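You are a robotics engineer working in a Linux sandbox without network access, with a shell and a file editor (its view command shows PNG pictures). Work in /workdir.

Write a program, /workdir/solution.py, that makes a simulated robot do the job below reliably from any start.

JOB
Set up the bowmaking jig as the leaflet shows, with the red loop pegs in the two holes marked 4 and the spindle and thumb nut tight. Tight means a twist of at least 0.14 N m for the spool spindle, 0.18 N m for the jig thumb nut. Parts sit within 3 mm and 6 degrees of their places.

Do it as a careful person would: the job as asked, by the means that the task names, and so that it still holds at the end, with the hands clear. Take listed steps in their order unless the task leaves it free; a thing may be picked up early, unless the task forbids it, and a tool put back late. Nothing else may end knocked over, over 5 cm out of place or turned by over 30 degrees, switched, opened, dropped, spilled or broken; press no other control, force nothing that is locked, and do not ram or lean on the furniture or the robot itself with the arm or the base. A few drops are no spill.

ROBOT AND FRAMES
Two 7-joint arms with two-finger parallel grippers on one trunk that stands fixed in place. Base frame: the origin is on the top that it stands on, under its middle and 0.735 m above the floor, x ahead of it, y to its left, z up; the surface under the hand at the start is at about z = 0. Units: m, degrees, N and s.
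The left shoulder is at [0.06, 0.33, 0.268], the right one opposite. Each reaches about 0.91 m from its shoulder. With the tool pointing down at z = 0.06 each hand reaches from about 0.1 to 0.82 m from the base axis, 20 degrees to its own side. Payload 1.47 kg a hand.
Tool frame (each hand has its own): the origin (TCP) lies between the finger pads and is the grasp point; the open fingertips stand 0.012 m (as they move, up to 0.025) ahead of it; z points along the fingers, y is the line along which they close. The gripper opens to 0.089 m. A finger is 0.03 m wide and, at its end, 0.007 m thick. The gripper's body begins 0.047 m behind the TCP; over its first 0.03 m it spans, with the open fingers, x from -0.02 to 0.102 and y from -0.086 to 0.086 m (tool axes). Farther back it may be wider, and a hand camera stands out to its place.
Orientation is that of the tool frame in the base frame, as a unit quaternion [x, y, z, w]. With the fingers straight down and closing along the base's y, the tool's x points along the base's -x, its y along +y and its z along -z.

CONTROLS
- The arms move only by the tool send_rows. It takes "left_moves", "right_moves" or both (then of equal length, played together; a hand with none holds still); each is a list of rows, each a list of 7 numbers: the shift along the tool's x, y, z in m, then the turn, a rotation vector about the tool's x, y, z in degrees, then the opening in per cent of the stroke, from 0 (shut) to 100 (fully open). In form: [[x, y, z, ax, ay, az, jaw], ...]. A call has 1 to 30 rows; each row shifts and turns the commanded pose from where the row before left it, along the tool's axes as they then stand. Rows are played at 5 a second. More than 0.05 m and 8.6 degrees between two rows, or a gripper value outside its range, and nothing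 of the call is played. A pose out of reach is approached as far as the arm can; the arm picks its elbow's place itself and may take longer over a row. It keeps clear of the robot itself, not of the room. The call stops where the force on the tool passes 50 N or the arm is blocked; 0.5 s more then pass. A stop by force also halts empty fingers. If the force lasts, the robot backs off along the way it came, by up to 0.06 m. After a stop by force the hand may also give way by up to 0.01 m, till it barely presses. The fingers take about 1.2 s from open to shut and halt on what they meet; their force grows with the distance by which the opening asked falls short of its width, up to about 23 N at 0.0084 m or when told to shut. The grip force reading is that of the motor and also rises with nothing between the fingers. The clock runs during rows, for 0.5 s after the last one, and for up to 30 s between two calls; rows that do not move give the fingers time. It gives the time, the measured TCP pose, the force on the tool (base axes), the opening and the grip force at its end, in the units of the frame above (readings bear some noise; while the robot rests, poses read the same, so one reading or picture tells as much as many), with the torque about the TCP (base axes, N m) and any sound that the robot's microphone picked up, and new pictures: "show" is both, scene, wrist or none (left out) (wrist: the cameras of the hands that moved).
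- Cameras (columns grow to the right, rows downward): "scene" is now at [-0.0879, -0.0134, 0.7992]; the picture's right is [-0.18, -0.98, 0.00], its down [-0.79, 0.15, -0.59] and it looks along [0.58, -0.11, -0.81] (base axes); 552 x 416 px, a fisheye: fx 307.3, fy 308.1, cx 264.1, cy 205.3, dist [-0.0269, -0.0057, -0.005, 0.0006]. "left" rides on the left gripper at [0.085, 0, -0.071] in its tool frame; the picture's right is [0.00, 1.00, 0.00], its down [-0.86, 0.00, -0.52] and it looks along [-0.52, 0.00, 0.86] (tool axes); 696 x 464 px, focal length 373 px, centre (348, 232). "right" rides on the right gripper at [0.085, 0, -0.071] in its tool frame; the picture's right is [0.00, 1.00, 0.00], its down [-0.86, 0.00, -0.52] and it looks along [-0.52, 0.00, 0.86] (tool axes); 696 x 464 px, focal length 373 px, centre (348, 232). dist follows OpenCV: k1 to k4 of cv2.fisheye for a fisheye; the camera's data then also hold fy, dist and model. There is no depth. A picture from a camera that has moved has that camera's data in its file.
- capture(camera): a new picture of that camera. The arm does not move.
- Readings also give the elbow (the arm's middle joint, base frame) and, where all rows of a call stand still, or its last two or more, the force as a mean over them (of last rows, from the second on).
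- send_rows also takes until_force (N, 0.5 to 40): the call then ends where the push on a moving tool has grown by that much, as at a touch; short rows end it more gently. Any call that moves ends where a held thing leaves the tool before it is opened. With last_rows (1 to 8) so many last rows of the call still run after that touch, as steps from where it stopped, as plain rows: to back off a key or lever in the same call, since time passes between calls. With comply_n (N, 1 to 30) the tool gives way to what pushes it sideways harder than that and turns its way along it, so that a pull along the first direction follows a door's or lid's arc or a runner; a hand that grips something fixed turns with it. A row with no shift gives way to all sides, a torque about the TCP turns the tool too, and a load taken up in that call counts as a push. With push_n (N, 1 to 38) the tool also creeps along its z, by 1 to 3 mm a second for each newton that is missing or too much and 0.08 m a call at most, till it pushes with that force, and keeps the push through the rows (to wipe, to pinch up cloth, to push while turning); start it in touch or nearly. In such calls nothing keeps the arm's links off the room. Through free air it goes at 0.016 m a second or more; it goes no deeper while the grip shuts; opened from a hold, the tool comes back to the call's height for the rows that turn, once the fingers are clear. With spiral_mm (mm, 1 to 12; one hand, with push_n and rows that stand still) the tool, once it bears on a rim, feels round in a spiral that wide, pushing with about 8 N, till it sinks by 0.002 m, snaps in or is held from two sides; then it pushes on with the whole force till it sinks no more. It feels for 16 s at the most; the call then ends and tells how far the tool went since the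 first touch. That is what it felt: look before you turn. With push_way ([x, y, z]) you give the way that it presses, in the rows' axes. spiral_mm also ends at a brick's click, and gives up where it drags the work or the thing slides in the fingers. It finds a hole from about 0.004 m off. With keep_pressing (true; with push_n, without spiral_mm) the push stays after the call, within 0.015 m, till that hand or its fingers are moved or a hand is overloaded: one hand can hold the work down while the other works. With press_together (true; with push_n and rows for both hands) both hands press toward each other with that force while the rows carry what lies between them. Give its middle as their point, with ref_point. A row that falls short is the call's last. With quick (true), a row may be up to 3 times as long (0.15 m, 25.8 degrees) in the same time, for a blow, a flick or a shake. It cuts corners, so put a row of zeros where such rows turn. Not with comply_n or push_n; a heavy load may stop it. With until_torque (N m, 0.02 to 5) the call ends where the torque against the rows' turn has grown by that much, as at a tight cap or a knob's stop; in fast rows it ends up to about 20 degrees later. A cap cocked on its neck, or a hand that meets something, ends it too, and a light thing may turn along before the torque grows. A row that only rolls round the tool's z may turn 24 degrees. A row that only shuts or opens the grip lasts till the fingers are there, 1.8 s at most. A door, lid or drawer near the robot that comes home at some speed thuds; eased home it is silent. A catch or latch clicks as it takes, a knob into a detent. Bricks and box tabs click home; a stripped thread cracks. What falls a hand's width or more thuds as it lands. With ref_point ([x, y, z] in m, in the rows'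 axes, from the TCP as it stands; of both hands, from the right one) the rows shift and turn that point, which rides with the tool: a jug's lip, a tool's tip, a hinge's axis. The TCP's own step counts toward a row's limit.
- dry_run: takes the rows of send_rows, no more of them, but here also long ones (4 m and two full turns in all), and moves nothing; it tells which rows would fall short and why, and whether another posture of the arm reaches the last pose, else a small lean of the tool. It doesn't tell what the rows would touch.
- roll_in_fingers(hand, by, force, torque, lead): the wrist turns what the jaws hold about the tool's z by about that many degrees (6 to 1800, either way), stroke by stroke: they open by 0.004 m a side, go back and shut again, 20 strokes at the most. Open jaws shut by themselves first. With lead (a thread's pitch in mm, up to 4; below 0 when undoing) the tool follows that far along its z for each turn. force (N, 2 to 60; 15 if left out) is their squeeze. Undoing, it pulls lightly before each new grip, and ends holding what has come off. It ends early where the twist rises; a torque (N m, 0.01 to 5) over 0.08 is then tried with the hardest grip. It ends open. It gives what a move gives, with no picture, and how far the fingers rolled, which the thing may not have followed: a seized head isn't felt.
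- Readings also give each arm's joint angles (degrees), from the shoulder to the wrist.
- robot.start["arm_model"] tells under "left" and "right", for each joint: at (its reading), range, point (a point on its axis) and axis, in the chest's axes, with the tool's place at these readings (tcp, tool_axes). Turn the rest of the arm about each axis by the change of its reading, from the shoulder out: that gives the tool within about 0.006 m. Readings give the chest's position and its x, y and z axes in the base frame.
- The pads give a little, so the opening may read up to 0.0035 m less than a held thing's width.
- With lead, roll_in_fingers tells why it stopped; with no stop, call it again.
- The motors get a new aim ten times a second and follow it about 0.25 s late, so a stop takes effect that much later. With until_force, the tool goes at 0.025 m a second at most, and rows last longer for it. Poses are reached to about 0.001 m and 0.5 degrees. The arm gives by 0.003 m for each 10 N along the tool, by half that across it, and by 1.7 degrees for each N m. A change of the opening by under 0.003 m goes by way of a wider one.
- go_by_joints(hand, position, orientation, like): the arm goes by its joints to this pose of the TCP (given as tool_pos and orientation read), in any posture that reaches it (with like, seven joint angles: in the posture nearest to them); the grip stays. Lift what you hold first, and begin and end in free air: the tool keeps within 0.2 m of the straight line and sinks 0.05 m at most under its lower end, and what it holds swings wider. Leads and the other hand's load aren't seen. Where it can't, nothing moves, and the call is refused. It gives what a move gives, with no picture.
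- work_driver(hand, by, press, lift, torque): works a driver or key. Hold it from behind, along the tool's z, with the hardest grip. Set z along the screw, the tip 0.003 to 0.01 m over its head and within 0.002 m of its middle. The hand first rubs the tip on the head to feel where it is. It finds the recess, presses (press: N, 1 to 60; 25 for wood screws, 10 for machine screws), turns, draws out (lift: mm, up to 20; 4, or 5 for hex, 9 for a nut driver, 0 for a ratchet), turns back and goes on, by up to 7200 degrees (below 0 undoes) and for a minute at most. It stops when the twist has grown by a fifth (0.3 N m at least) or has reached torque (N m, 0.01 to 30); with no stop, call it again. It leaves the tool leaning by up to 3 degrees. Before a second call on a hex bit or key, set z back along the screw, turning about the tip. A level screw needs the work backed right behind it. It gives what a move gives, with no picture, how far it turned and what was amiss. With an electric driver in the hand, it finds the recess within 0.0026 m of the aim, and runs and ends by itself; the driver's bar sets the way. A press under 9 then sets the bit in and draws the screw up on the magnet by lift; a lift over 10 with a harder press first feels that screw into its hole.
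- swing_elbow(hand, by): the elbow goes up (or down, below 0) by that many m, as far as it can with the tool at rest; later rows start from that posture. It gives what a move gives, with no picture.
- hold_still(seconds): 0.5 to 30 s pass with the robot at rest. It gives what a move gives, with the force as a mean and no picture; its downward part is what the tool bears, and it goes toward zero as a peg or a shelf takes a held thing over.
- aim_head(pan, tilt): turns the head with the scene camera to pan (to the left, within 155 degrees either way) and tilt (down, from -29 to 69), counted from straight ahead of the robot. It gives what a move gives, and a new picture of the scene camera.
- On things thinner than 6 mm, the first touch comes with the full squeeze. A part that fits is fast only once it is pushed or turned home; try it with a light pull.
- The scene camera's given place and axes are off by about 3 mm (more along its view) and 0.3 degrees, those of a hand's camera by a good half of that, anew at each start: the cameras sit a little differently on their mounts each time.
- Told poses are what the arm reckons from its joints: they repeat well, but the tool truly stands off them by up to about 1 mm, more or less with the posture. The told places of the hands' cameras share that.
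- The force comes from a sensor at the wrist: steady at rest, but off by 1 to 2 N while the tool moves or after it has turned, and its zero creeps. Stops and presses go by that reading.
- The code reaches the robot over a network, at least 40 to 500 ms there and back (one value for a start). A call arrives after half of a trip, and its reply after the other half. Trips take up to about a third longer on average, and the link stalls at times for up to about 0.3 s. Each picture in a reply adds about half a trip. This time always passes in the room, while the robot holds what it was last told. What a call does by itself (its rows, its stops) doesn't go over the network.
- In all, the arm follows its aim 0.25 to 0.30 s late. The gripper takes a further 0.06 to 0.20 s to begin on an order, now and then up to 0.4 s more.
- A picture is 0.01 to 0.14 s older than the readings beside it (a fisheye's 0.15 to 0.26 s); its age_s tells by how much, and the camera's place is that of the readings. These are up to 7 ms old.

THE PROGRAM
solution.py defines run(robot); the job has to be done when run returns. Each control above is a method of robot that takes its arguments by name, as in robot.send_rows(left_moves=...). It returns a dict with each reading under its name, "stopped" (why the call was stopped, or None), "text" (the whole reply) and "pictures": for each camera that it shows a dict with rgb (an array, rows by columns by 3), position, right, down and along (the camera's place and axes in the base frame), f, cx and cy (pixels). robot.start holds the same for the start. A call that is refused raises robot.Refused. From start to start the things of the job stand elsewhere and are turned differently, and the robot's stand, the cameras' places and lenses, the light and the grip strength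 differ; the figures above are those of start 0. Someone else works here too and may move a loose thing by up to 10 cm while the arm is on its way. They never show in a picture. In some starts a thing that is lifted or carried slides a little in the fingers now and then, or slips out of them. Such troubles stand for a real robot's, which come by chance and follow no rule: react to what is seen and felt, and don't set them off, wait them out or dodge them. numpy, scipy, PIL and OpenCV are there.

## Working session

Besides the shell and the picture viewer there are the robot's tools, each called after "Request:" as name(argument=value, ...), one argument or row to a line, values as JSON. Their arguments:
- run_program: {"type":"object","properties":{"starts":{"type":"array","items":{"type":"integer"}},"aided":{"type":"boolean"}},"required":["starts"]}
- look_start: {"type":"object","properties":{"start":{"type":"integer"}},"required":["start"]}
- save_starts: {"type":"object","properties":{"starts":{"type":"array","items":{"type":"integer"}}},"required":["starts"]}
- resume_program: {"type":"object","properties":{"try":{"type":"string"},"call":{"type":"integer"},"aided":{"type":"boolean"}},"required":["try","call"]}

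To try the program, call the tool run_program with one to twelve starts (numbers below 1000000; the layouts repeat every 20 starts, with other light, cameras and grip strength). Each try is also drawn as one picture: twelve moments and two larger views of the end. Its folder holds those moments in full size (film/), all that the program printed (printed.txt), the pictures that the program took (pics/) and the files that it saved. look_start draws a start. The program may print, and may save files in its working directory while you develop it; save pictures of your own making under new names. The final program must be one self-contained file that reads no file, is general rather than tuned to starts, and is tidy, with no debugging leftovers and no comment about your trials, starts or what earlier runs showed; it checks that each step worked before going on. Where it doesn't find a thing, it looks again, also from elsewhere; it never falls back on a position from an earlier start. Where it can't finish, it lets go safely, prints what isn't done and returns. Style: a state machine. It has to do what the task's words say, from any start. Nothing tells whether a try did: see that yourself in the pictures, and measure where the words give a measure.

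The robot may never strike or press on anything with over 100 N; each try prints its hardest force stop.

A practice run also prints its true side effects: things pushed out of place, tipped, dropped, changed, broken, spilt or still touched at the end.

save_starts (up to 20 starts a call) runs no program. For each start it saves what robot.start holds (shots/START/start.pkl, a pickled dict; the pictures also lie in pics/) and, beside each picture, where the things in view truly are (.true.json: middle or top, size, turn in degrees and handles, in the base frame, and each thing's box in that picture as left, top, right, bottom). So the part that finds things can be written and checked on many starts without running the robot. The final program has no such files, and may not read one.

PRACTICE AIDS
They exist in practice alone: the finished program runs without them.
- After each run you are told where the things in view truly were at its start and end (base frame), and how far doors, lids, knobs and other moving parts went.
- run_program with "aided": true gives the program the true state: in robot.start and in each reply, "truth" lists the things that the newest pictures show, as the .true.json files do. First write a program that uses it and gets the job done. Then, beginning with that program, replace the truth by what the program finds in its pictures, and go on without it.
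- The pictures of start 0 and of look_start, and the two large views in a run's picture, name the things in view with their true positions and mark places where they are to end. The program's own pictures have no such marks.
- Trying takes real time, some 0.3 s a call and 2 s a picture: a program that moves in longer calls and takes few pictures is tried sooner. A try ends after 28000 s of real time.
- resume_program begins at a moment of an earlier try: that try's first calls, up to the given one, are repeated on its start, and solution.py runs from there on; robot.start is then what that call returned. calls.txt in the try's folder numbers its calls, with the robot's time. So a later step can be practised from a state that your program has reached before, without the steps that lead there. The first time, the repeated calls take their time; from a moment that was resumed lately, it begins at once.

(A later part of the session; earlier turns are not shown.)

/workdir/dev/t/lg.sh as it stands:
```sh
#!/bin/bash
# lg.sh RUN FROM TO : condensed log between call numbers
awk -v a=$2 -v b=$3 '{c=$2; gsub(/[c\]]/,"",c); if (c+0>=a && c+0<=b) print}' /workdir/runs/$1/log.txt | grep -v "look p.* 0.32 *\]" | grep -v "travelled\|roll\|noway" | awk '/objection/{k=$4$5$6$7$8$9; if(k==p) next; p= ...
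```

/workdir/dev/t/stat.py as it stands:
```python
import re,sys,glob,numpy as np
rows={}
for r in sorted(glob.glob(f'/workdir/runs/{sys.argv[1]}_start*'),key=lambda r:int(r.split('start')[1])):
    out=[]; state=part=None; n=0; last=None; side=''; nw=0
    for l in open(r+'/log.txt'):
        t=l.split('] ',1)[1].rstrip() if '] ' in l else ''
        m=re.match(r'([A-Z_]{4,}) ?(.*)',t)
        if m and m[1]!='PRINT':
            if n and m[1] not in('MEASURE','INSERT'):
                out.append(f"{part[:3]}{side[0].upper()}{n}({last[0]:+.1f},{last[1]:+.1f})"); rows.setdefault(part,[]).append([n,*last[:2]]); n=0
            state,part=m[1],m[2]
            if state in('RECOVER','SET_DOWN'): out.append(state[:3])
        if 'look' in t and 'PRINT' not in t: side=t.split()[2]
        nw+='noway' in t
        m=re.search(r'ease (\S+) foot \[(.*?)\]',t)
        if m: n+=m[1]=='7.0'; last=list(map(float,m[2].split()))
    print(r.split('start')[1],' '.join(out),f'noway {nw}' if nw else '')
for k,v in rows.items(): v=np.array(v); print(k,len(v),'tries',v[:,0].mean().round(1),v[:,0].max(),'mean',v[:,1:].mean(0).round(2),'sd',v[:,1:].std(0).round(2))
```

Request:
run_program(
  starts=[61,46,64,48,51,59,45,56,20,22,23,30],
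  aided=true,
)

```text
start 61: the program ran to its end; ended at 1429 s after 574 calls; force stops 0; side effects: none; picture: runs/020_start61/film.png
truly, at the start (base frame, m): tall dowel middle [0.431, 0.26, 0.072], turned -90.0 degrees; tall dowel middle [0.431, 0.2, 0.072], turned -90.0 degrees; loop peg middle [0.261, 0.13, 0.047], turned -90.0 degrees; loop peg middle [0.261, 0.07, 0.047], turned -90.0 degrees; wide ribbon spool middle [0.32, -0.438, 0.03], turned 84.0 degrees; tension washer middle [0.173, -0.292, 0.014], turned 25.0 degrees; spool spindle middle [0.504, -0.048, 0.047], turned -169.0 degrees; jig thumb nut middle [0.265, -0.281, 0.015], turned 61.0 degrees; leaflet middle [0.634, -0.06, 0.142], turned -90.0 degrees; bowmaking jig middle [0.38, -0.06, 0.027], turned -90.0 degrees; jig project board middle [0.448, -0.06, 0.015], turned -90.0 degrees
truly, at the end (base frame, m): tall dowel middle [0.389, -0.02, 0.078], turned -76.0 degrees; tall dowel middle [0.371, -0.02, 0.078], turned -75.0 degrees; loop peg middle [0.381, 0.081, 0.053], turned -46.0 degrees; loop peg middle [0.38, -0.122, 0.053], turned -150.0 degrees; wide ribbon spool middle [0.38, -0.204, 0.071], turned 99.0 degrees; tension washer middle [0.379, -0.205, 0.097], turned -74.0 degrees; spool spindle middle [0.38, -0.205, 0.074], turned 116.0 degrees; jig thumb nut middle [0.38, -0.205, 0.107], turned 127.0 degrees; thin jute mesh roll middle [0.588, 0.52, 0.031], turned 0.0 degrees
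SET_DOWN: the part slipped out of the fingers
The jig is set up.

start 46: the program ran to its end; ended at 1032 s after 571 calls; force stops 0; side effects: none; picture: runs/020_start46/film.png
truly, at the start (base frame, m): tall dowel middle [0.431, 0.31, 0.072], turned -90.0 degrees; tall dowel middle [0.431, 0.25, 0.072], turned -90.0 degrees; loop peg middle [0.261, 0.18, 0.047], turned -90.0 degrees; loop peg middle [0.261, 0.12, 0.047], turned -90.0 degrees; wide ribbon spool middle [0.355, -0.275, 0.03], turned 166.0 degrees; tension washer middle [0.265, 0.232, 0.014], turned 6.0 degrees; spool spindle middle [0.088, -0.182, 0.011], turned -138.0 degrees; jig thumb nut middle [0.241, -0.219, 0.015], turned -41.0 degrees; bowmaking jig middle [0.38, -0.01, 0.027], turned -90.0 degrees; jig project board middle [0.448, -0.01, 0.015], turned -90.0 degrees; leaflet middle [0.634, -0.01, 0.142], turned -90.0 degrees
truly, at the end (base frame, m): tall dowel middle [0.371, 0.03, 0.078], turned -76.0 degrees; loop peg middle [0.381, 0.132, 0.053], turned -60.0 degrees; loop peg middle [0.381, -0.071, 0.053], turned -149.0 degrees; wide ribbon spool middle [0.355, -0.275, 0.03], turned 166.0 degrees; tension washer middle [0.265, 0.232, 0.014], turned 6.0 degrees; spool spindle middle [0.48, -0.35, 0.02], turned -135.0 degrees; jig thumb nut middle [0.241, -0.219, 0.015], turned -41.0 degrees; thin jute mesh roll middle [0.588, 0.57, 0.031], turned 0.0 degrees
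APPROACH: the left arm fell short
Not done: spindle tight on the stud; spool on the spindle; washer on the spool; thumb nut tight on the spindle.

start 64: the program ran to its end; ended at 1576 s after 677 calls; force stops 0; side effects: none; picture: runs/020_start64/film.png
truly, at the start (base frame, m): tall dowel middle [0.431, 0.26, 0.072], turned -90.0 degrees; tall dowel middle [0.431, 0.2, 0.072], turned -90.0 degrees; loop peg middle [0.261, 0.13, 0.047], turned -90.0 degrees; loop peg middle [0.261, 0.07, 0.047], turned -90.0 degrees; wide ribbon spool middle [0.39, -0.449, 0.03], turned -141.0 degrees; tension washer middle [0.153, -0.192, 0.011], turned -28.0 degrees; spool spindle middle [0.198, -0.25, 0.047], turned 75.0 degrees; jig thumb nut middle [0.202, -0.325, 0.015], turned 141.0 degrees; bowmaking jig middle [0.38, -0.06, 0.027], turned -90.0 degrees; jig project board middle [0.448, -0.06, 0.015], turned -90.0 degrees; leaflet middle [0.634, -0.06, 0.142], turned -90.0 degrees
truly, at the end (base frame, m): tall dowel middle [0.389, -0.02, 0.078], turned -75.0 degrees; tall dowel middle [0.371, -0.02, 0.078], turned -75.0 degrees; loop peg middle [0.38, 0.081, 0.053], turned -45.0 degrees; loop peg middle [0.38, -0.122, 0.053], turned -150.0 degrees; wide ribbon spool middle [0.38, -0.205, 0.071], turned -137.0 degrees; tension washer middle [0.381, -0.205, 0.097], turned -47.0 degrees; spool spindle middle [0.38, -0.205, 0.074], turned -45.0 degrees; jig thumb nut middle [0.38, -0.205, 0.107], turned 114.0 degrees; thin jute mesh roll middle [0.588, 0.52, 0.031], turned 0.0 degrees
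The jig is set up.

start 48: the program ran to its end; ended at 1310 s after 512 calls; force stops 0; side effects: none; picture: runs/020_start48/film.png
truly, at the start (base frame, m): tall dowel middle [0.481, 0.36, 0.072], turned -90.0 degrees; tall dowel middle [0.481, 0.3, 0.072], turned -90.0 degrees; loop peg middle [0.311, 0.23, 0.047], turned -90.0 degrees; loop peg middle [0.311, 0.17, 0.047], turned -90.0 degrees; wide ribbon spool middle [0.515, -0.345, 0.03], turned -18.0 degrees; tension washer middle [0.204, 0.018, 0.011], turned -86.0 degrees; spool spindle middle [0.55, 0.054, 0.047], turned 38.0 degrees; jig thumb nut middle [0.265, -0.155, 0.015], turned 75.0 degrees; bowmaking jig middle [0.431, 0.04, 0.027], turned -90.0 degrees; jig project board middle [0.498, 0.04, 0.015], turned -90.0 degrees; leaflet middle [0.684, 0.04, 0.142], turned -90.0 degrees
truly, at the end (base frame, m): tall dowel middle [0.439, 0.08, 0.078], turned -90.0 degrees; tall dowel middle [0.421, 0.08, 0.078], turned -90.0 degrees; loop peg middle [0.431, 0.182, 0.053], turned -76.0 degrees; loop peg middle [0.43, -0.022, 0.053], turned -59.0 degrees; wide ribbon spool middle [0.43, -0.105, 0.071], turned -18.0 degrees; tension washer middle [0.429, -0.105, 0.097], turned -111.0 degrees; spool spindle middle [0.43, -0.105, 0.074], turned -35.0 degrees; jig thumb nut middle [0.43, -0.105, 0.107], turned 15.0 degrees; thin jute mesh roll middle [0.638, 0.62, 0.031], turned 0.0 degrees; bowmaking jig middle [0.43, 0.04, 0.027], turned -90.0 degrees
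SET_DOWN: the part slipped out of the fingers
The jig is set up.

start 51: the program ran to its end; ended at 1259 s after 508 calls; force stops 0; side effects: none; picture: runs/020_start51/film.png
truly, at the start (base frame, m): tall dowel middle [0.431, 0.36, 0.072], turned -90.0 degrees; tall dowel middle [0.431, 0.3, 0.072], turned -90.0 degrees; loop peg middle [0.261, 0.23, 0.047], turned -90.0 degrees; loop peg middle [0.261, 0.17, 0.047], turned -90.0 degrees; wide ribbon spool middle [0.289, -0.251, 0.03], turned 149.0 degrees; tension washer middle [0.306, -0.338, 0.014], turned -106.0 degrees; spool spindle middle [0.363, -0.302, 0.047], turned 145.0 degrees; jig thumb nut middle [0.156, -0.036, 0.013], turned -45.0 degrees; bowmaking jig middle [0.381, 0.04, 0.027], turned -90.0 degrees; jig project board middle [0.448, 0.04, 0.015], turned -90.0 degrees; leaflet middle [0.634, 0.04, 0.142], turned -90.0 degrees
truly, at the end (base frame, m): tall dowel middle [0.389, 0.08, 0.078], turned -90.0 degrees; tall dowel middle [0.371, 0.08, 0.078], turned -91.0 degrees; loop peg middle [0.38, 0.182, 0.053], turned -60.0 degrees; loop peg middle [0.38, -0.021, 0.053], turned -166.0 degrees; wide ribbon spool middle [0.381, -0.105, 0.071], turned 134.0 degrees; tension washer middle [0.379, -0.105, 0.097], turned -107.0 degrees; spool spindle middle [0.38, -0.105, 0.074], turned 145.0 degrees; jig thumb nut middle [0.38, -0.105, 0.107], turned 53.0 degrees; thin jute mesh roll middle [0.588, 0.62, 0.031], turned 0.0 degrees; bowmaking jig middle [0.38, 0.04, 0.027], turned -90.0 degrees
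The jig is set up.

start 59: the program ran to its end; ended at 1209 s after 462 calls; force stops 0; side effects: none; picture: runs/020_start59/film.png
truly, at the start (base frame, m): tall dowel middle [0.431, 0.26, 0.072], turned -90.0 degrees; tall dowel middle [0.431, 0.2, 0.072], turned -90.0 degrees; loop peg middle [0.261, 0.13, 0.047], turned -90.0 degrees; loop peg middle [0.261, 0.07, 0.047], turned -90.0 degrees; wide ribbon spool middle [0.217, -0.046, 0.03], turned -44.0 degrees; tension washer middle [0.252, -0.278, 0.014], turned -36.0 degrees; spool spindle middle [0.302, -0.412, 0.047], turned 28.0 degrees; jig thumb nut middle [0.25, -0.385, 0.015], turned -149.0 degrees; bowmaking jig middle [0.38, -0.06, 0.027], turned -90.0 degrees; leaflet middle [0.634, -0.06, 0.142], turned -90.0 degrees; jig project board middle [0.448, -0.06, 0.015], turned -90.0 degrees
truly, at the end (base frame, m): tall dowel middle [0.39, -0.02, 0.078], turned -75.0 degrees; tall dowel middle [0.371, -0.02, 0.078], turned -76.0 degrees; loop peg middle [0.381, 0.082, 0.053], turned -45.0 degrees; loop peg middle [0.38, -0.121, 0.053], turned -149.0 degrees; wide ribbon spool middle [0.381, -0.204, 0.071], turned -108.0 degrees; tension washer middle [0.38, -0.205, 0.097], turned 19.0 degrees; spool spindle middle [0.38, -0.205, 0.074], turned 38.0 degrees; jig thumb nut middle [0.38, -0.205, 0.107], turned -164.0 degrees; thin jute mesh roll middle [0.588, 0.52, 0.031], turned 0.0 degrees
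The jig is set up.

start 45: the program ran to its end; ended at 1259 s after 493 calls; force stops 0; side effects: none; picture: runs/020_start45/film.png
truly, at the start (base frame, m): tall dowel middle [0.431, 0.36, 0.072], turned -90.0 degrees; tall dowel middle [0.431, 0.3, 0.072], turned -90.0 degrees; loop peg middle [0.261, 0.23, 0.047], turned -90.0 degrees; loop peg middle [0.261, 0.17, 0.047], turned -90.0 degrees; wide ribbon spool middle [0.148, -0.134, 0.027], turned -116.0 degrees; tension washer middle [0.381, -0.217, 0.014], turned -8.0 degrees; spool spindle middle [0.361, -0.298, 0.047], turned -51.0 degrees; jig thumb nut middle [0.274, 0.028, 0.015], turned 52.0 degrees; bowmaking jig middle [0.381, 0.04, 0.027], turned -90.0 degrees; jig project board middle [0.448, 0.04, 0.015], turned -90.0 degrees; leaflet middle [0.634, 0.04, 0.142], turned -90.0 degrees
truly, at the end (base frame, m): tall dowel middle [0.371, 0.079, 0.078], turned -91.0 degrees; loop peg middle [0.38, 0.181, 0.053], turned -60.0 degrees; loop peg middle [0.38, -0.022, 0.053], turned -166.0 degrees; wide ribbon spool middle [0.38, -0.106, 0.071], turned 120.0 degrees; jig thumb nut middle [0.379, -0.105, 0.107], turned -40.0 degrees; thin jute mesh roll middle [0.588, 0.62, 0.031], turned 0.0 degrees; bowmaking jig middle [0.38, 0.04, 0.027], turned -90.0 degrees
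The jig is set up.

start 56: the program ran to its end; ended at 1307 s after 474 calls; force stops 0; side effects: none; picture: runs/020_start56/film.png
truly, at the start (base frame, m): tall dowel middle [0.431, 0.41, 0.072], turned -90.0 degrees; tall dowel middle [0.431, 0.35, 0.072], turned -90.0 degrees; loop peg middle [0.261, 0.28, 0.047], turned -90.0 degrees; loop peg middle [0.261, 0.22, 0.047], turned -90.0 degrees; wide ribbon spool middle [0.185, -0.136, 0.03], turned -99.0 degrees; tension washer middle [0.255, 0.361, 0.014], turned -112.0 degrees; spool spindle middle [0.499, -0.102, 0.047], turned -76.0 degrees; jig thumb nut middle [0.193, 0.193, 0.015], turned -56.0 degrees; bowmaking jig middle [0.381, 0.09, 0.027], turned -90.0 degrees; jig project board middle [0.448, 0.09, 0.015], turned -90.0 degrees; leaflet middle [0.634, 0.09, 0.142], turned -90.0 degrees
truly, at the end (base frame, m): tall dowel middle [0.39, 0.13, 0.078], turned -105.0 degrees; tall dowel middle [0.371, 0.13, 0.078], turned -90.0 degrees; loop peg middle [0.38, 0.231, 0.053], turned -76.0 degrees; loop peg middle [0.38, 0.029, 0.053], turned -59.0 degrees; wide ribbon spool middle [0.381, -0.055, 0.071], turned -152.0 degrees; tension washer middle [0.379, -0.055, 0.097], turned 166.0 degrees; jig thumb nut middle [0.38, -0.055, 0.107], turned -108.0 degrees; bowmaking jig middle [0.38, 0.09, 0.027], turned -90.0 degrees; leaflet middle [0.634, 0.09, 0.142], turned -90.0 degrees; jig project board middle [0.448, 0.09, 0.015], turned -90.0 degrees; thin jute mesh roll middle [0.588, 0.67, 0.031], turned 0.0 degrees
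The jig is set up.

start 20: the program ran to its end; ended at 1128 s after 464 calls; force stops 0; side effects: none; picture: runs/020_start20/film.png
truly, at the start (base frame, m): tall dowel middle [0.481, 0.31, 0.072], turned -90.0 degrees; tall dowel middle [0.481, 0.25, 0.072], turned -90.0 degrees; loop peg middle [0.311, 0.18, 0.047], turned -90.0 degrees; loop peg middle [0.311, 0.12, 0.047], turned -90.0 degrees; wide ribbon spool middle [0.293, -0.16, 0.03], turned -1.0 degrees; tension washer middle [0.514, -0.234, 0.014], turned -163.0 degrees; spool spindle middle [0.516, -0.331, 0.047], turned 6.0 degrees; jig thumb nut middle [0.426, -0.345, 0.015], turned 78.0 degrees; bowmaking jig middle [0.43, -0.01, 0.027], turned -90.0 degrees; jig project board middle [0.498, -0.01, 0.015], turned -90.0 degrees; leaflet middle [0.684, -0.01, 0.142], turned -90.0 degrees
truly, at the end (base frame, m): tall dowel middle [0.439, 0.03, 0.078], turned -90.0 degrees; tall dowel middle [0.421, 0.03, 0.078], turned -75.0 degrees; loop peg middle [0.43, 0.131, 0.053], turned -59.0 degrees; loop peg middle [0.43, -0.072, 0.053], turned -150.0 degrees; wide ribbon spool middle [0.43, -0.155, 0.071], turned -35.0 degrees; tension washer middle [0.43, -0.155, 0.097], turned 177.0 degrees; spool spindle middle [0.429, -0.155, 0.074], turned 6.0 degrees; jig thumb nut middle [0.429, -0.155, 0.107], turned 55.0 degrees; thin jute mesh roll middle [0.638, 0.57, 0.031], turned 0.0 degrees
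The jig is set up.

start 22: the program ran to its end; ended at 1190 s after 474 calls; force stops 0; side effects: none; picture: runs/020_start22/film.png
truly, at the start (base frame, m): tall dowel middle [0.48, 0.21, 0.072], turned -90.0 degrees; tall dowel middle [0.48, 0.15, 0.072], turned -90.0 degrees; loop peg middle [0.31, 0.08, 0.047], turned -90.0 degrees; loop peg middle [0.31, 0.02, 0.047], turned -90.0 degrees; wide ribbon spool middle [0.299, -0.38, 0.03], turned 144.0 degrees; tension washer middle [0.539, -0.109, 0.014], turned 58.0 degrees; spool spindle middle [0.258, -0.223, 0.047], turned 87.0 degrees; jig thumb nut middle [0.266, -0.023, 0.015], turned 135.0 degrees; bowmaking jig middle [0.43, -0.11, 0.027], turned -90.0 degrees; jig project board middle [0.498, -0.11, 0.015], turned -90.0 degrees; leaflet middle [0.684, -0.11, 0.142], turned -90.0 degrees
truly, at the end (base frame, m): tall dowel middle [0.439, -0.07, 0.078], turned -75.0 degrees; tall dowel middle [0.421, -0.07, 0.078], turned -60.0 degrees; loop peg middle [0.43, 0.032, 0.053], turned -46.0 degrees; loop peg middle [0.43, -0.172, 0.053], turned -150.0 degrees; wide ribbon spool middle [0.43, -0.255, 0.071], turned 156.0 degrees; tension washer middle [0.43, -0.255, 0.097], turned -19.0 degrees; spool spindle middle [0.429, -0.255, 0.074], turned 59.0 degrees; jig thumb nut middle [0.429, -0.255, 0.107], turned 55.0 degrees; thin jute mesh roll middle [0.638, 0.47, 0.031], turned 0.0 degrees
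The jig is set up.

start 23: the program ran to its end; ended at 1191 s after 456 calls; force stops 0; side effects: none; picture: runs/020_start23/film.png
truly, at the start (base frame, m): tall dowel middle [0.481, 0.36, 0.072], turned -90.0 degrees; tall dowel middle [0.481, 0.3, 0.072], turned -90.0 degrees; loop peg middle [0.311, 0.23, 0.047], turned -90.0 degrees; loop peg middle [0.311, 0.17, 0.047], turned -90.0 degrees; wide ribbon spool middle [0.399, -0.216, 0.03], turned -14.0 degrees; tension washer middle [0.278, -0.277, 0.014], turned 101.0 degrees; spool spindle middle [0.544, -0.021, 0.047], turned -56.0 degrees; jig thumb nut middle [0.352, -0.051, 0.015], turned -171.0 degrees; bowmaking jig middle [0.431, 0.04, 0.027], turned -90.0 degrees; jig project board middle [0.498, 0.04, 0.015], turned -90.0 degrees; leaflet middle [0.684, 0.04, 0.142], turned -90.0 degrees; thin jute mesh roll middle [0.638, 0.62, 0.031], turned 0.0 degrees
truly, at the end (base frame, m): tall dowel middle [0.439, 0.08, 0.078], turned -90.0 degrees; tall dowel middle [0.422, 0.08, 0.078], turned -114.0 degrees; loop peg middle [0.431, 0.181, 0.053], turned -75.0 degrees; loop peg middle [0.43, -0.022, 0.053], turned -58.0 degrees; wide ribbon spool middle [0.431, -0.105, 0.071], turned -29.0 degrees; tension washer middle [0.43, -0.105, 0.097], turned 85.0 degrees; spool spindle middle [0.43, -0.105, 0.074], turned -116.0 degrees; jig thumb nut middle [0.43, -0.105, 0.107], turned 7.0 degrees; thin jute mesh roll middle [0.638, 0.62, 0.031], turned 0.0 degrees; bowmaking jig middle [0.43, 0.04, 0.027], turned -90.0 degrees
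The jig is set up.

start 30: the program ran to its end; ended at 1255 s after 569 calls; force stops 0; side effects: none; picture: runs/020_start30/film.png
truly, at the start (base frame, m): tall dowel middle [0.43, 0.36, 0.072], turned -90.0 degrees; tall dowel middle [0.43, 0.3, 0.072], turned -90.0 degrees; loop peg middle [0.26, 0.23, 0.047], turned -90.0 degrees; loop peg middle [0.26, 0.17, 0.047], turned -90.0 degrees; wide ribbon spool middle [0.481, -0.081, 0.03], turned 152.0 degrees; tension washer middle [0.314, -0.333, 0.014], turned -85.0 degrees; spool spindle middle [0.504, 0.003, 0.047], turned 23.0 degrees; jig thumb nut middle [0.219, 0.145, 0.015], turned -87.0 degrees; bowmaking jig middle [0.38, 0.04, 0.027], turned -90.0 degrees; jig project board middle [0.448, 0.04, 0.015], turned -90.0 degrees; leaflet middle [0.634, 0.04, 0.142], turned -90.0 degrees
truly, at the end (base frame, m): tall dowel middle [0.389, 0.08, 0.078], turned -90.0 degrees; tall dowel middle [0.371, 0.08, 0.078], turned -90.0 degrees; loop peg middle [0.381, 0.182, 0.053], turned -60.0 degrees; loop peg middle [0.38, -0.022, 0.053], turned -166.0 degrees; wide ribbon spool middle [0.381, -0.105, 0.071], turned 89.0 degrees; jig thumb nut middle [0.38, -0.105, 0.107], turned -33.0 degrees; thin jute mesh roll middle [0.588, 0.62, 0.031], turned 0.0 degrees; bowmaking jig middle [0.38, 0.04, 0.027], turned -90.0 degrees
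MEASURE: the part slipped out of the fingers
MEASURE: the part slipped out of the fingers
The jig is set up.
```

```bash
cd /workdir; python3 dev/t/stat.py 020 | head -12; n=$(grep "CHOOSE spindle" runs/020_start46/log.txt | head -1 | sed 's/.* c\([0-9]*\)\].*/\1/'); dev/t/lg.sh 020_start46 $n 600 165 | grep -v "search \(spoo\|wa\|th\)\|LOCATE\|\] PICK\|shut" | awk '/objection/{o++; if(o>3) next} /CHOOSE/{o=0} {print}' | head -90
```

```text
20 dowL1(+0.2,-0.6) dowL1(-0.3,-0.2) looR1(+1.3,+0.8) looL1(-0.5,-0.3) spiR1(-0.3,-0.8) spoR2(-0.2,-0.5) wasR1(+0.1,-0.4) thuR1(-0.1,-0.7) 
22 dowL1(-0.2,-0.4) dowL1(-0.8,-0.1) looR1(-0.0,-0.3) looL1(-0.0,+0.2) spiR1(-0.3,-0.5) spoR2(-0.1,-0.5) wasR1(+0.3,-0.1) thuR1(-0.9,-1.0) 
23 dowL1(+0.6,+0.3) dowL1(-0.2,-0.2) looL1(-0.4,+0.4) looL1(+0.2,-0.5) spiR1(-0.1,+0.1) spoR1(+0.5,-0.1) wasR1(-0.0,-0.1) thuR1(-0.2,-0.3) 
30 dowL1(+0.1,+0.0) dowL1(+0.3,-0.5) looR1(+0.5,-0.6) looL1(+0.5,+0.0) spiR1(-0.2,+0.2) spoR1(+1.0,+0.2) wasR1(-0.2,+0.4) REC REC thuR1(-0.4,+0.2) 
45 dowL1(-1.5,-0.3) dowL1(-0.4,-0.3) looR1(-0.1,-0.3) looL1(-0.7,-0.1) spiR1(-0.2,+0.2) SET spoR1(+0.7,-0.1) wasR1(+0.2,+0.2) thuR1(-0.5,-0.2) 
46 dowL1(+0.2,-0.2) dowL1(-0.1,-0.1) looR1(-0.2,+0.2) looL1(+0.3,-0.3) REC SET SET SET SET SET SET SET noway 13
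48 dowL1(+0.1,+0.1) dowL1(+0.4,+0.1) looL1(+0.7,+0.0) looL1(+0.1,+0.3) spiR1(+0.3,-0.7) spoR1(+0.6,-0.5) SET REC wasR1(-0.1,-0.4) thuR1(-0.8,-0.1) 
51 dowL1(+0.1,-0.4) dowL1(+0.1,-0.5) looR1(+0.4,+0.5) looL1(-0.6,+0.0) spiR1(+0.2,-0.2) spoR1(+0.7,-0.4) wasR1(-0.3,-0.0) SET thuL1(-0.1,-0.7) 
56 dowL1(+0.2,-0.0) dowL1(+0.7,+0.9) looL1(+0.1,-0.2) looL1(-0.9,-0.0) spiR1(-0.7,-0.8) spoR1(+0.7,+0.0) wasR1(-0.0,-0.5) thuR1(+0.1,-0.2) noway 1
59 dowL1(+0.2,-0.2) dowL1(-0.0,+0.4) looR1(-0.1,+0.1) looL1(-0.1,+0.1) spiR1(-0.2,-0.2) spoR1(+0.9,+0.0) wasL1(-0.2,-0.3) thuR1(-0.6,-0.9) 
61 dowL1(-0.5,+0.1) dowL1(+0.3,+0.0) looR1(+0.2,+0.1) looL1(-0.2,+0.0) spiR1(-0.4,-0.3) spoR2(+0.1,+0.5) SET REC wasR1(-0.6,+0.1) thuL1(-0.3,-0.2) noway 14
64 dowL1(-0.4,+0.1) dowL1(+0.9,-0.1) looR1(-0.5,-0.2) looL1(+0.1,-0.1) SET spiR1(-0.7,-0.3) spoR1(+0.1,-0.6) SET wasL1(-0.5,+0.5) SET thuL1(+0.3,-0.0) noway 39
[487s c248] look p038 left [0.435 0.19 0.179] J [ 14 -4 0 130 14 63 52]
[487s c248] jig 0.7 [379.6 30.5 36. ] 0.07
[487s c248] seated loop peg True q 0.71 [-0.1 0. -0.4] e-t [-1.5 0.1 0.1] tilt 0
[487s c248] PRINT Done: second loop peg in a hole marked 4.
[487s c248] CHOOSE spindle
[487s c248] plan ('left', 'yaw -4 tilt 56', 'grip', [-11.0, -0.0, 21.0], False, [0.259, -0.009, 0.009], 'yaw -90 tilt 45') 0.3s
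[497s c254] look p039 left [ 0.168 -0.101 0.172] J [ 68 -5 3 134 20 46 102]
[497s c255] objection [ 0.117 -0.199 0.136] yaw -30 tilt 0 8 (row 6: the other arm; short by 0.016 m and 10.0 de
[509s c262] look p040 left [ 0.062 -0.156 0.135] J [ 72 10 18 121 -4 50 -132]
[509s c262] search spindle [0.55] ['[ 0.088 -0.181 0.011] t101 e-t [-0.3 1.2 -0.2] tilt 101'] 1.1s
[509s c262] APPROACH spindle
[509s c262] plan ('left', 'yaw -4 tilt 56', 'grip', [-11.0, -0.0, 21.0], False, [0.259, -0.009, 0.009], 'yaw -90 tilt 45') 0.4s
[509s c263] objection [ 0.072 -0.18 0.031] yaw -4 tilt 56 14 (row 7: the other arm; short by 0.0 m and 4.0 degre
[526s c269] PRINT APPROACH: the left arm fell short
[526s c269] RECOVER spindle
[527s c270] SURVEY spindle
[533s c274] look p041 left [0.56 0.269 0.319] J [ 24 1 -10 103 -15 72 77]
[562s c297] look p048 right [ 0.36 -0.08 0.319] J [ 46 -14 2 117 -14 82 111]
[562s c297] TAKE_STOCK spindle
[562s c297] search spindle [0.57] ['[ 0.087 -0.182 0.011] t101 e-t [-1.4 0.5 -0.5] tilt 101'] 6.3s
[562s c297] CHOOSE spindle
[562s c297] plan ('left', 'yaw 176 tilt 41', 'grip', [11.0, 0.0, 22.0], False, [0.239, -0.129, 0.009], 'yaw -90 tilt 60') 0.6s
[599s c305] look p049 left [ 0.169 -0.099 0.171] J [ 67 -5 4 135 20 45 102]
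[610s c310] look p050 left [ 0.062 -0.158 0.136] J [ 73 10 17 121 -4 50 -132]
[610s c310] search spindle [0.55] ['[ 0.088 -0.181 0.011] t101 e-t [-0.4 1. -0.4] tilt 101'] 1.3s
[610s c310] APPROACH spindle
[610s c310] plan ('left', 'yaw 176 tilt 41', 'grip', [11.0, -0.0, 22.0], False, [0.239, -0.129, 0.009], 'yaw -90 tilt 60') 0.3s
[610s c311] objection [ 0.077 -0.18 0.034] yaw 176 tilt 41 9 (row 9: the robot's body; short by 0.016 m and 0.0 
[610s c313] plan ('left', 'yaw -4 tilt 4', 'grip', [0.0, -0.0, 18.0], False, [0.278, -0.041, 0.027], 'yaw -60 tilt 4') 0.2s
[610s c314] objection [ 0.084 -0.181 0.028] yaw -4 tilt 4 14 (row 6: the other arm; short by 0.002 m and 17.0 de
[610s c316] plan ('left', 'yaw -4 tilt 11', 'grip', [0.0, -0.0, 21.0], False, [0.278, -0.041, 0.027], 'yaw -60 tilt 12') 0.2s
[610s c317] objection [ 0.079 -0.18 0.03 ] yaw -4 tilt 11 14 (row 7: the other arm; short by 0.002 m and 19.0 de
[610s c319] plan ('left', 'yaw 176 tilt 4', 'grip', [-0.0, -0.0, 18.0], False, [0.259, -0.046, 0.027], 'yaw 90 tilt 4') 0.2s
[610s c322] plan ('left', 'yaw 176 tilt 11', 'grip', [-0.0, 0.0, 21.0], False, [0.259, -0.046, 0.027], 'yaw 90 tilt 12') 0.2s
[610s c325] plan ('left', 'yaw -4 tilt 19', 'grip', [6.0, 0.0, 21.0], False, [0.278, -0.041, 0.027], 'yaw -60 tilt 18') 0.3s
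[610s c328] plan ('left', 'yaw -4 tilt 26', 'grip', [-6.0, 0.0, 21.0], False, [0.278, -0.041, 0.027], 'yaw -60 tilt 26') 0.2s
[610s c331] plan ('left', 'yaw 176 tilt 26', 'grip', [6.0, 0.0, 21.0], False, [0.259, -0.046, 0.027], 'yaw 90 tilt 26') 0.2s
[610s c334] plan ('left', 'yaw -4 tilt 34', 'grip', [11.0, -0.0, 18.0], False, [0.259, -0.046, 0.027], 'yaw -90 tilt 34') 0.2s
[610s c337] plan ('left', 'yaw 176 tilt 19', 'grip', [-11.0, -0.0, 18.0], False, [0.241, -0.041, 0.027], 'yaw 60 tilt 18') 0.4s
[610s c340] plan ('left', 'yaw 176 tilt 34', 'grip', [-11.0, -0.0, 18.0], False, [0.241, -0.041, 0.027], 'yaw 60 tilt 33') 0.3s
[610s c343] plan None 0.1s
[610s c343] CHOOSE spindle
[610s c343] plan ('right', 'yaw 176 tilt 41', 'grip', [11.0, -0.0, 22.0], False, [0.459, -0.35, 0.009], 'yaw -90 tilt 60') 0.5s
[638s c352] look p051 right [ 0.171 -0.099 0.171] J [ 59 -27 2 150 5 71 13]
[648s c357] look p052 right [ 0.063 -0.156 0.136] J [ 89 -68 0 178 0 70 -46]
[648s c357] search spindle [0.55] ['[ 0.087 -0.182 0.01 ] t101 e-t [-1. 0.3 -0.6] tilt 101'] 1.3s
[648s c357] APPROACH spindle
[648s c357] plan ('right', 'yaw 176 tilt 41', 'grip', [11.0, -0.0, 22.0], False, [0.459, -0.35, 0.009], 'yaw -90 tilt 60') 0.3s
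[648s c358] objection [ 0.076 -0.181 0.034] yaw 176 tilt 41 9 (row 9: the robot's body; short by 0.018 m and 0.0 
[648s c360] plan ('right', 'yaw -4 tilt 34', 'grip', [11.0, -0.0, 18.0], False, [0.496, -0.35, 0.027], 'yaw 0 tilt 34') 0.5s
[657s c364] look p053 right [ 0.083 -0.182 0.067] J [ 39 -33 8 177 33 64 26]
[657s c364] search spindle [0.49] ['[ 0.087 -0.182 0.011] t101 e-t [-0.9 0.4 -0.4] tilt 101'] 3.1s
[675s c374] SET_DOWN spindle
[705s c380] touch [0.5 0.5 7.9] z 0.0399 foot [ 117.1 -194.7 -8.5] F [-0.2 -0.3 0.4]
[708s c382] CHOOSE spindle
[708s c382] plan ('right', 'yaw 0 tilt 4', 'grip', [-0.0, 0.0, 18.0], False, [0.496, -0.27, 0.027], 'yaw 0 tilt 4') 1.1s
[717s c389] look p054 right [ 0.509 -0.3 0.206] J [ 12 -2 -8 123 0 59 -41]
[724s c393] look p055 right [ 0.484 -0.374 0.146] J [ 5 -2 -11 134 0 48 39]
[724s c393] search spindle [0.67] ['[ 0.46 -0.349 0.02 ] t101 e-t [-0.2 0.1 -0.1] tilt 101'] 1.0s
[724s c393] APPROACH spindle
[724s c393] plan ('right', 'yaw 0 tilt 4', 'grip', [0.0, -0.0, 18.0], False, [0.496, -0.27, 0.027], 'yaw 0 tilt 4') 0.5s
[731s c397] look p056 right [ 0.457 -0.349 0.082] J [ 6 3 -8 140 0 41 -2]
[731s c397] search spindle [0.65] ['[ 0.46 -0.349 0.02 ] t101 e-t [-0.2 0.2 -0.1] tilt 101'] 2.1s
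[748s c407] SET_DOWN spindle
[758s c411] touch [ 0.1 -0. 8. ] z 0.0377 foot [ 116.7 -115.4 -8.5] F [-0.1 0. 0.6]
[761s c413] CHOOSE spindle
[761s c413] plan ('right', 'yaw 0 tilt 4', 'grip', [-0.0, 0.0, 18.0], False, [0.516, -0.35, 0.027], 'yaw 0 tilt 4') 0.9s
[770s c420] look p057 right [ 0.508 -0.319 0.206] J [ 6 -3 -4 124 -1 59 46]
[776s c424] look p058 right [ 0.484 -0.245 0.145] J [ 12 0 0 132 0 49 -34]
[776s c424] search spindle [0.63] ['[ 0.459 -0.27 0.019] t101 e-t [-1. 0.2 -0.8] tilt 101'] 1.0s
[776s c424] APPROACH spindle
[776s c424] plan ('right', 'yaw -0 tilt 4', 'grip', [0.0, -0.0, 18.0], False, [0.516, -0.35, 0.027], 'yaw 0 tilt 4') 0.6s
[784s c428] look p059 right [ 0.456 -0.27 0.082] J [ 10 3 -2 140 1 41 8]
[784s c428] search spindle [0.63] ['[ 0.459 -0.27 0.019] t101 e-t [-0.9 0.2 -0.9] tilt 101'] 2.0s
[799s c436] SET_DOWN spindle
[808s c440] touch [0.4 0.4 7.3] z 0.0364 foot [ 136.9 -194.7 -9.3] F [-0.4 0.1 0.4]
[811s c442] CHOOSE spindle
[811s c442] plan ('right', 'yaw 0 tilt 11', 'grip', [0.0, 0.0, 21.0], False, [0.496, -0.27, 0.027], 'yaw 0 tilt 12') 0.7s
[820s c449] look p060 right [ 0.529 -0.299 0.206] J [ 8 1 -4 119 0 60 -41]
[827s c453] look p061 right [ 0.503 -0.374 0.146] J [ 3 2 -9 129 0 49 39]
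[827s c453] search spindle [0.67] ['[ 0.48 -0.349 0.02 ] t101 e-t [-0.1 0.2 -0.2] tilt 101'] 1.1s
[827s c453] APPROACH spindle
[827s c453] plan ('right', 'yaw 0 tilt 11', 'grip', [-0.0, 0.0, 21.0], False, [0.496, -0.27, 0.027], 'yaw 0 tilt 12') 0.5s
[834s c457] look p062 right [ 0.471 -0.349 0.078] J [ 5 -1 -8 151 2 18 -4]
[834s c457] search spindle [0.63] ['[ 0.48 -0.349 0.02 ] t101 e-t [-0.1 0.3 -0.2] tilt 101'] 2.2s
[852s c467] SET_DOWN spindle
[861s c471] touch [-0. 0.7 7.9] z 0.0391 foot [ 116.6 -114.5 -8.6] F [0.1 0. 0.2]
[864s c473] CHOOSE spindle
[864s c473] plan ('right', 'yaw 0 tilt 4', 'grip', [-0.0, 0.0, 18.0], False, [0.516, -0.35, 0.027], 'yaw 0 tilt 4') 1.3s
[873s c480] look p063 right [ 0.51 -0.319 0.205] J [ 4 -2 -2 124 0 59 47]
```

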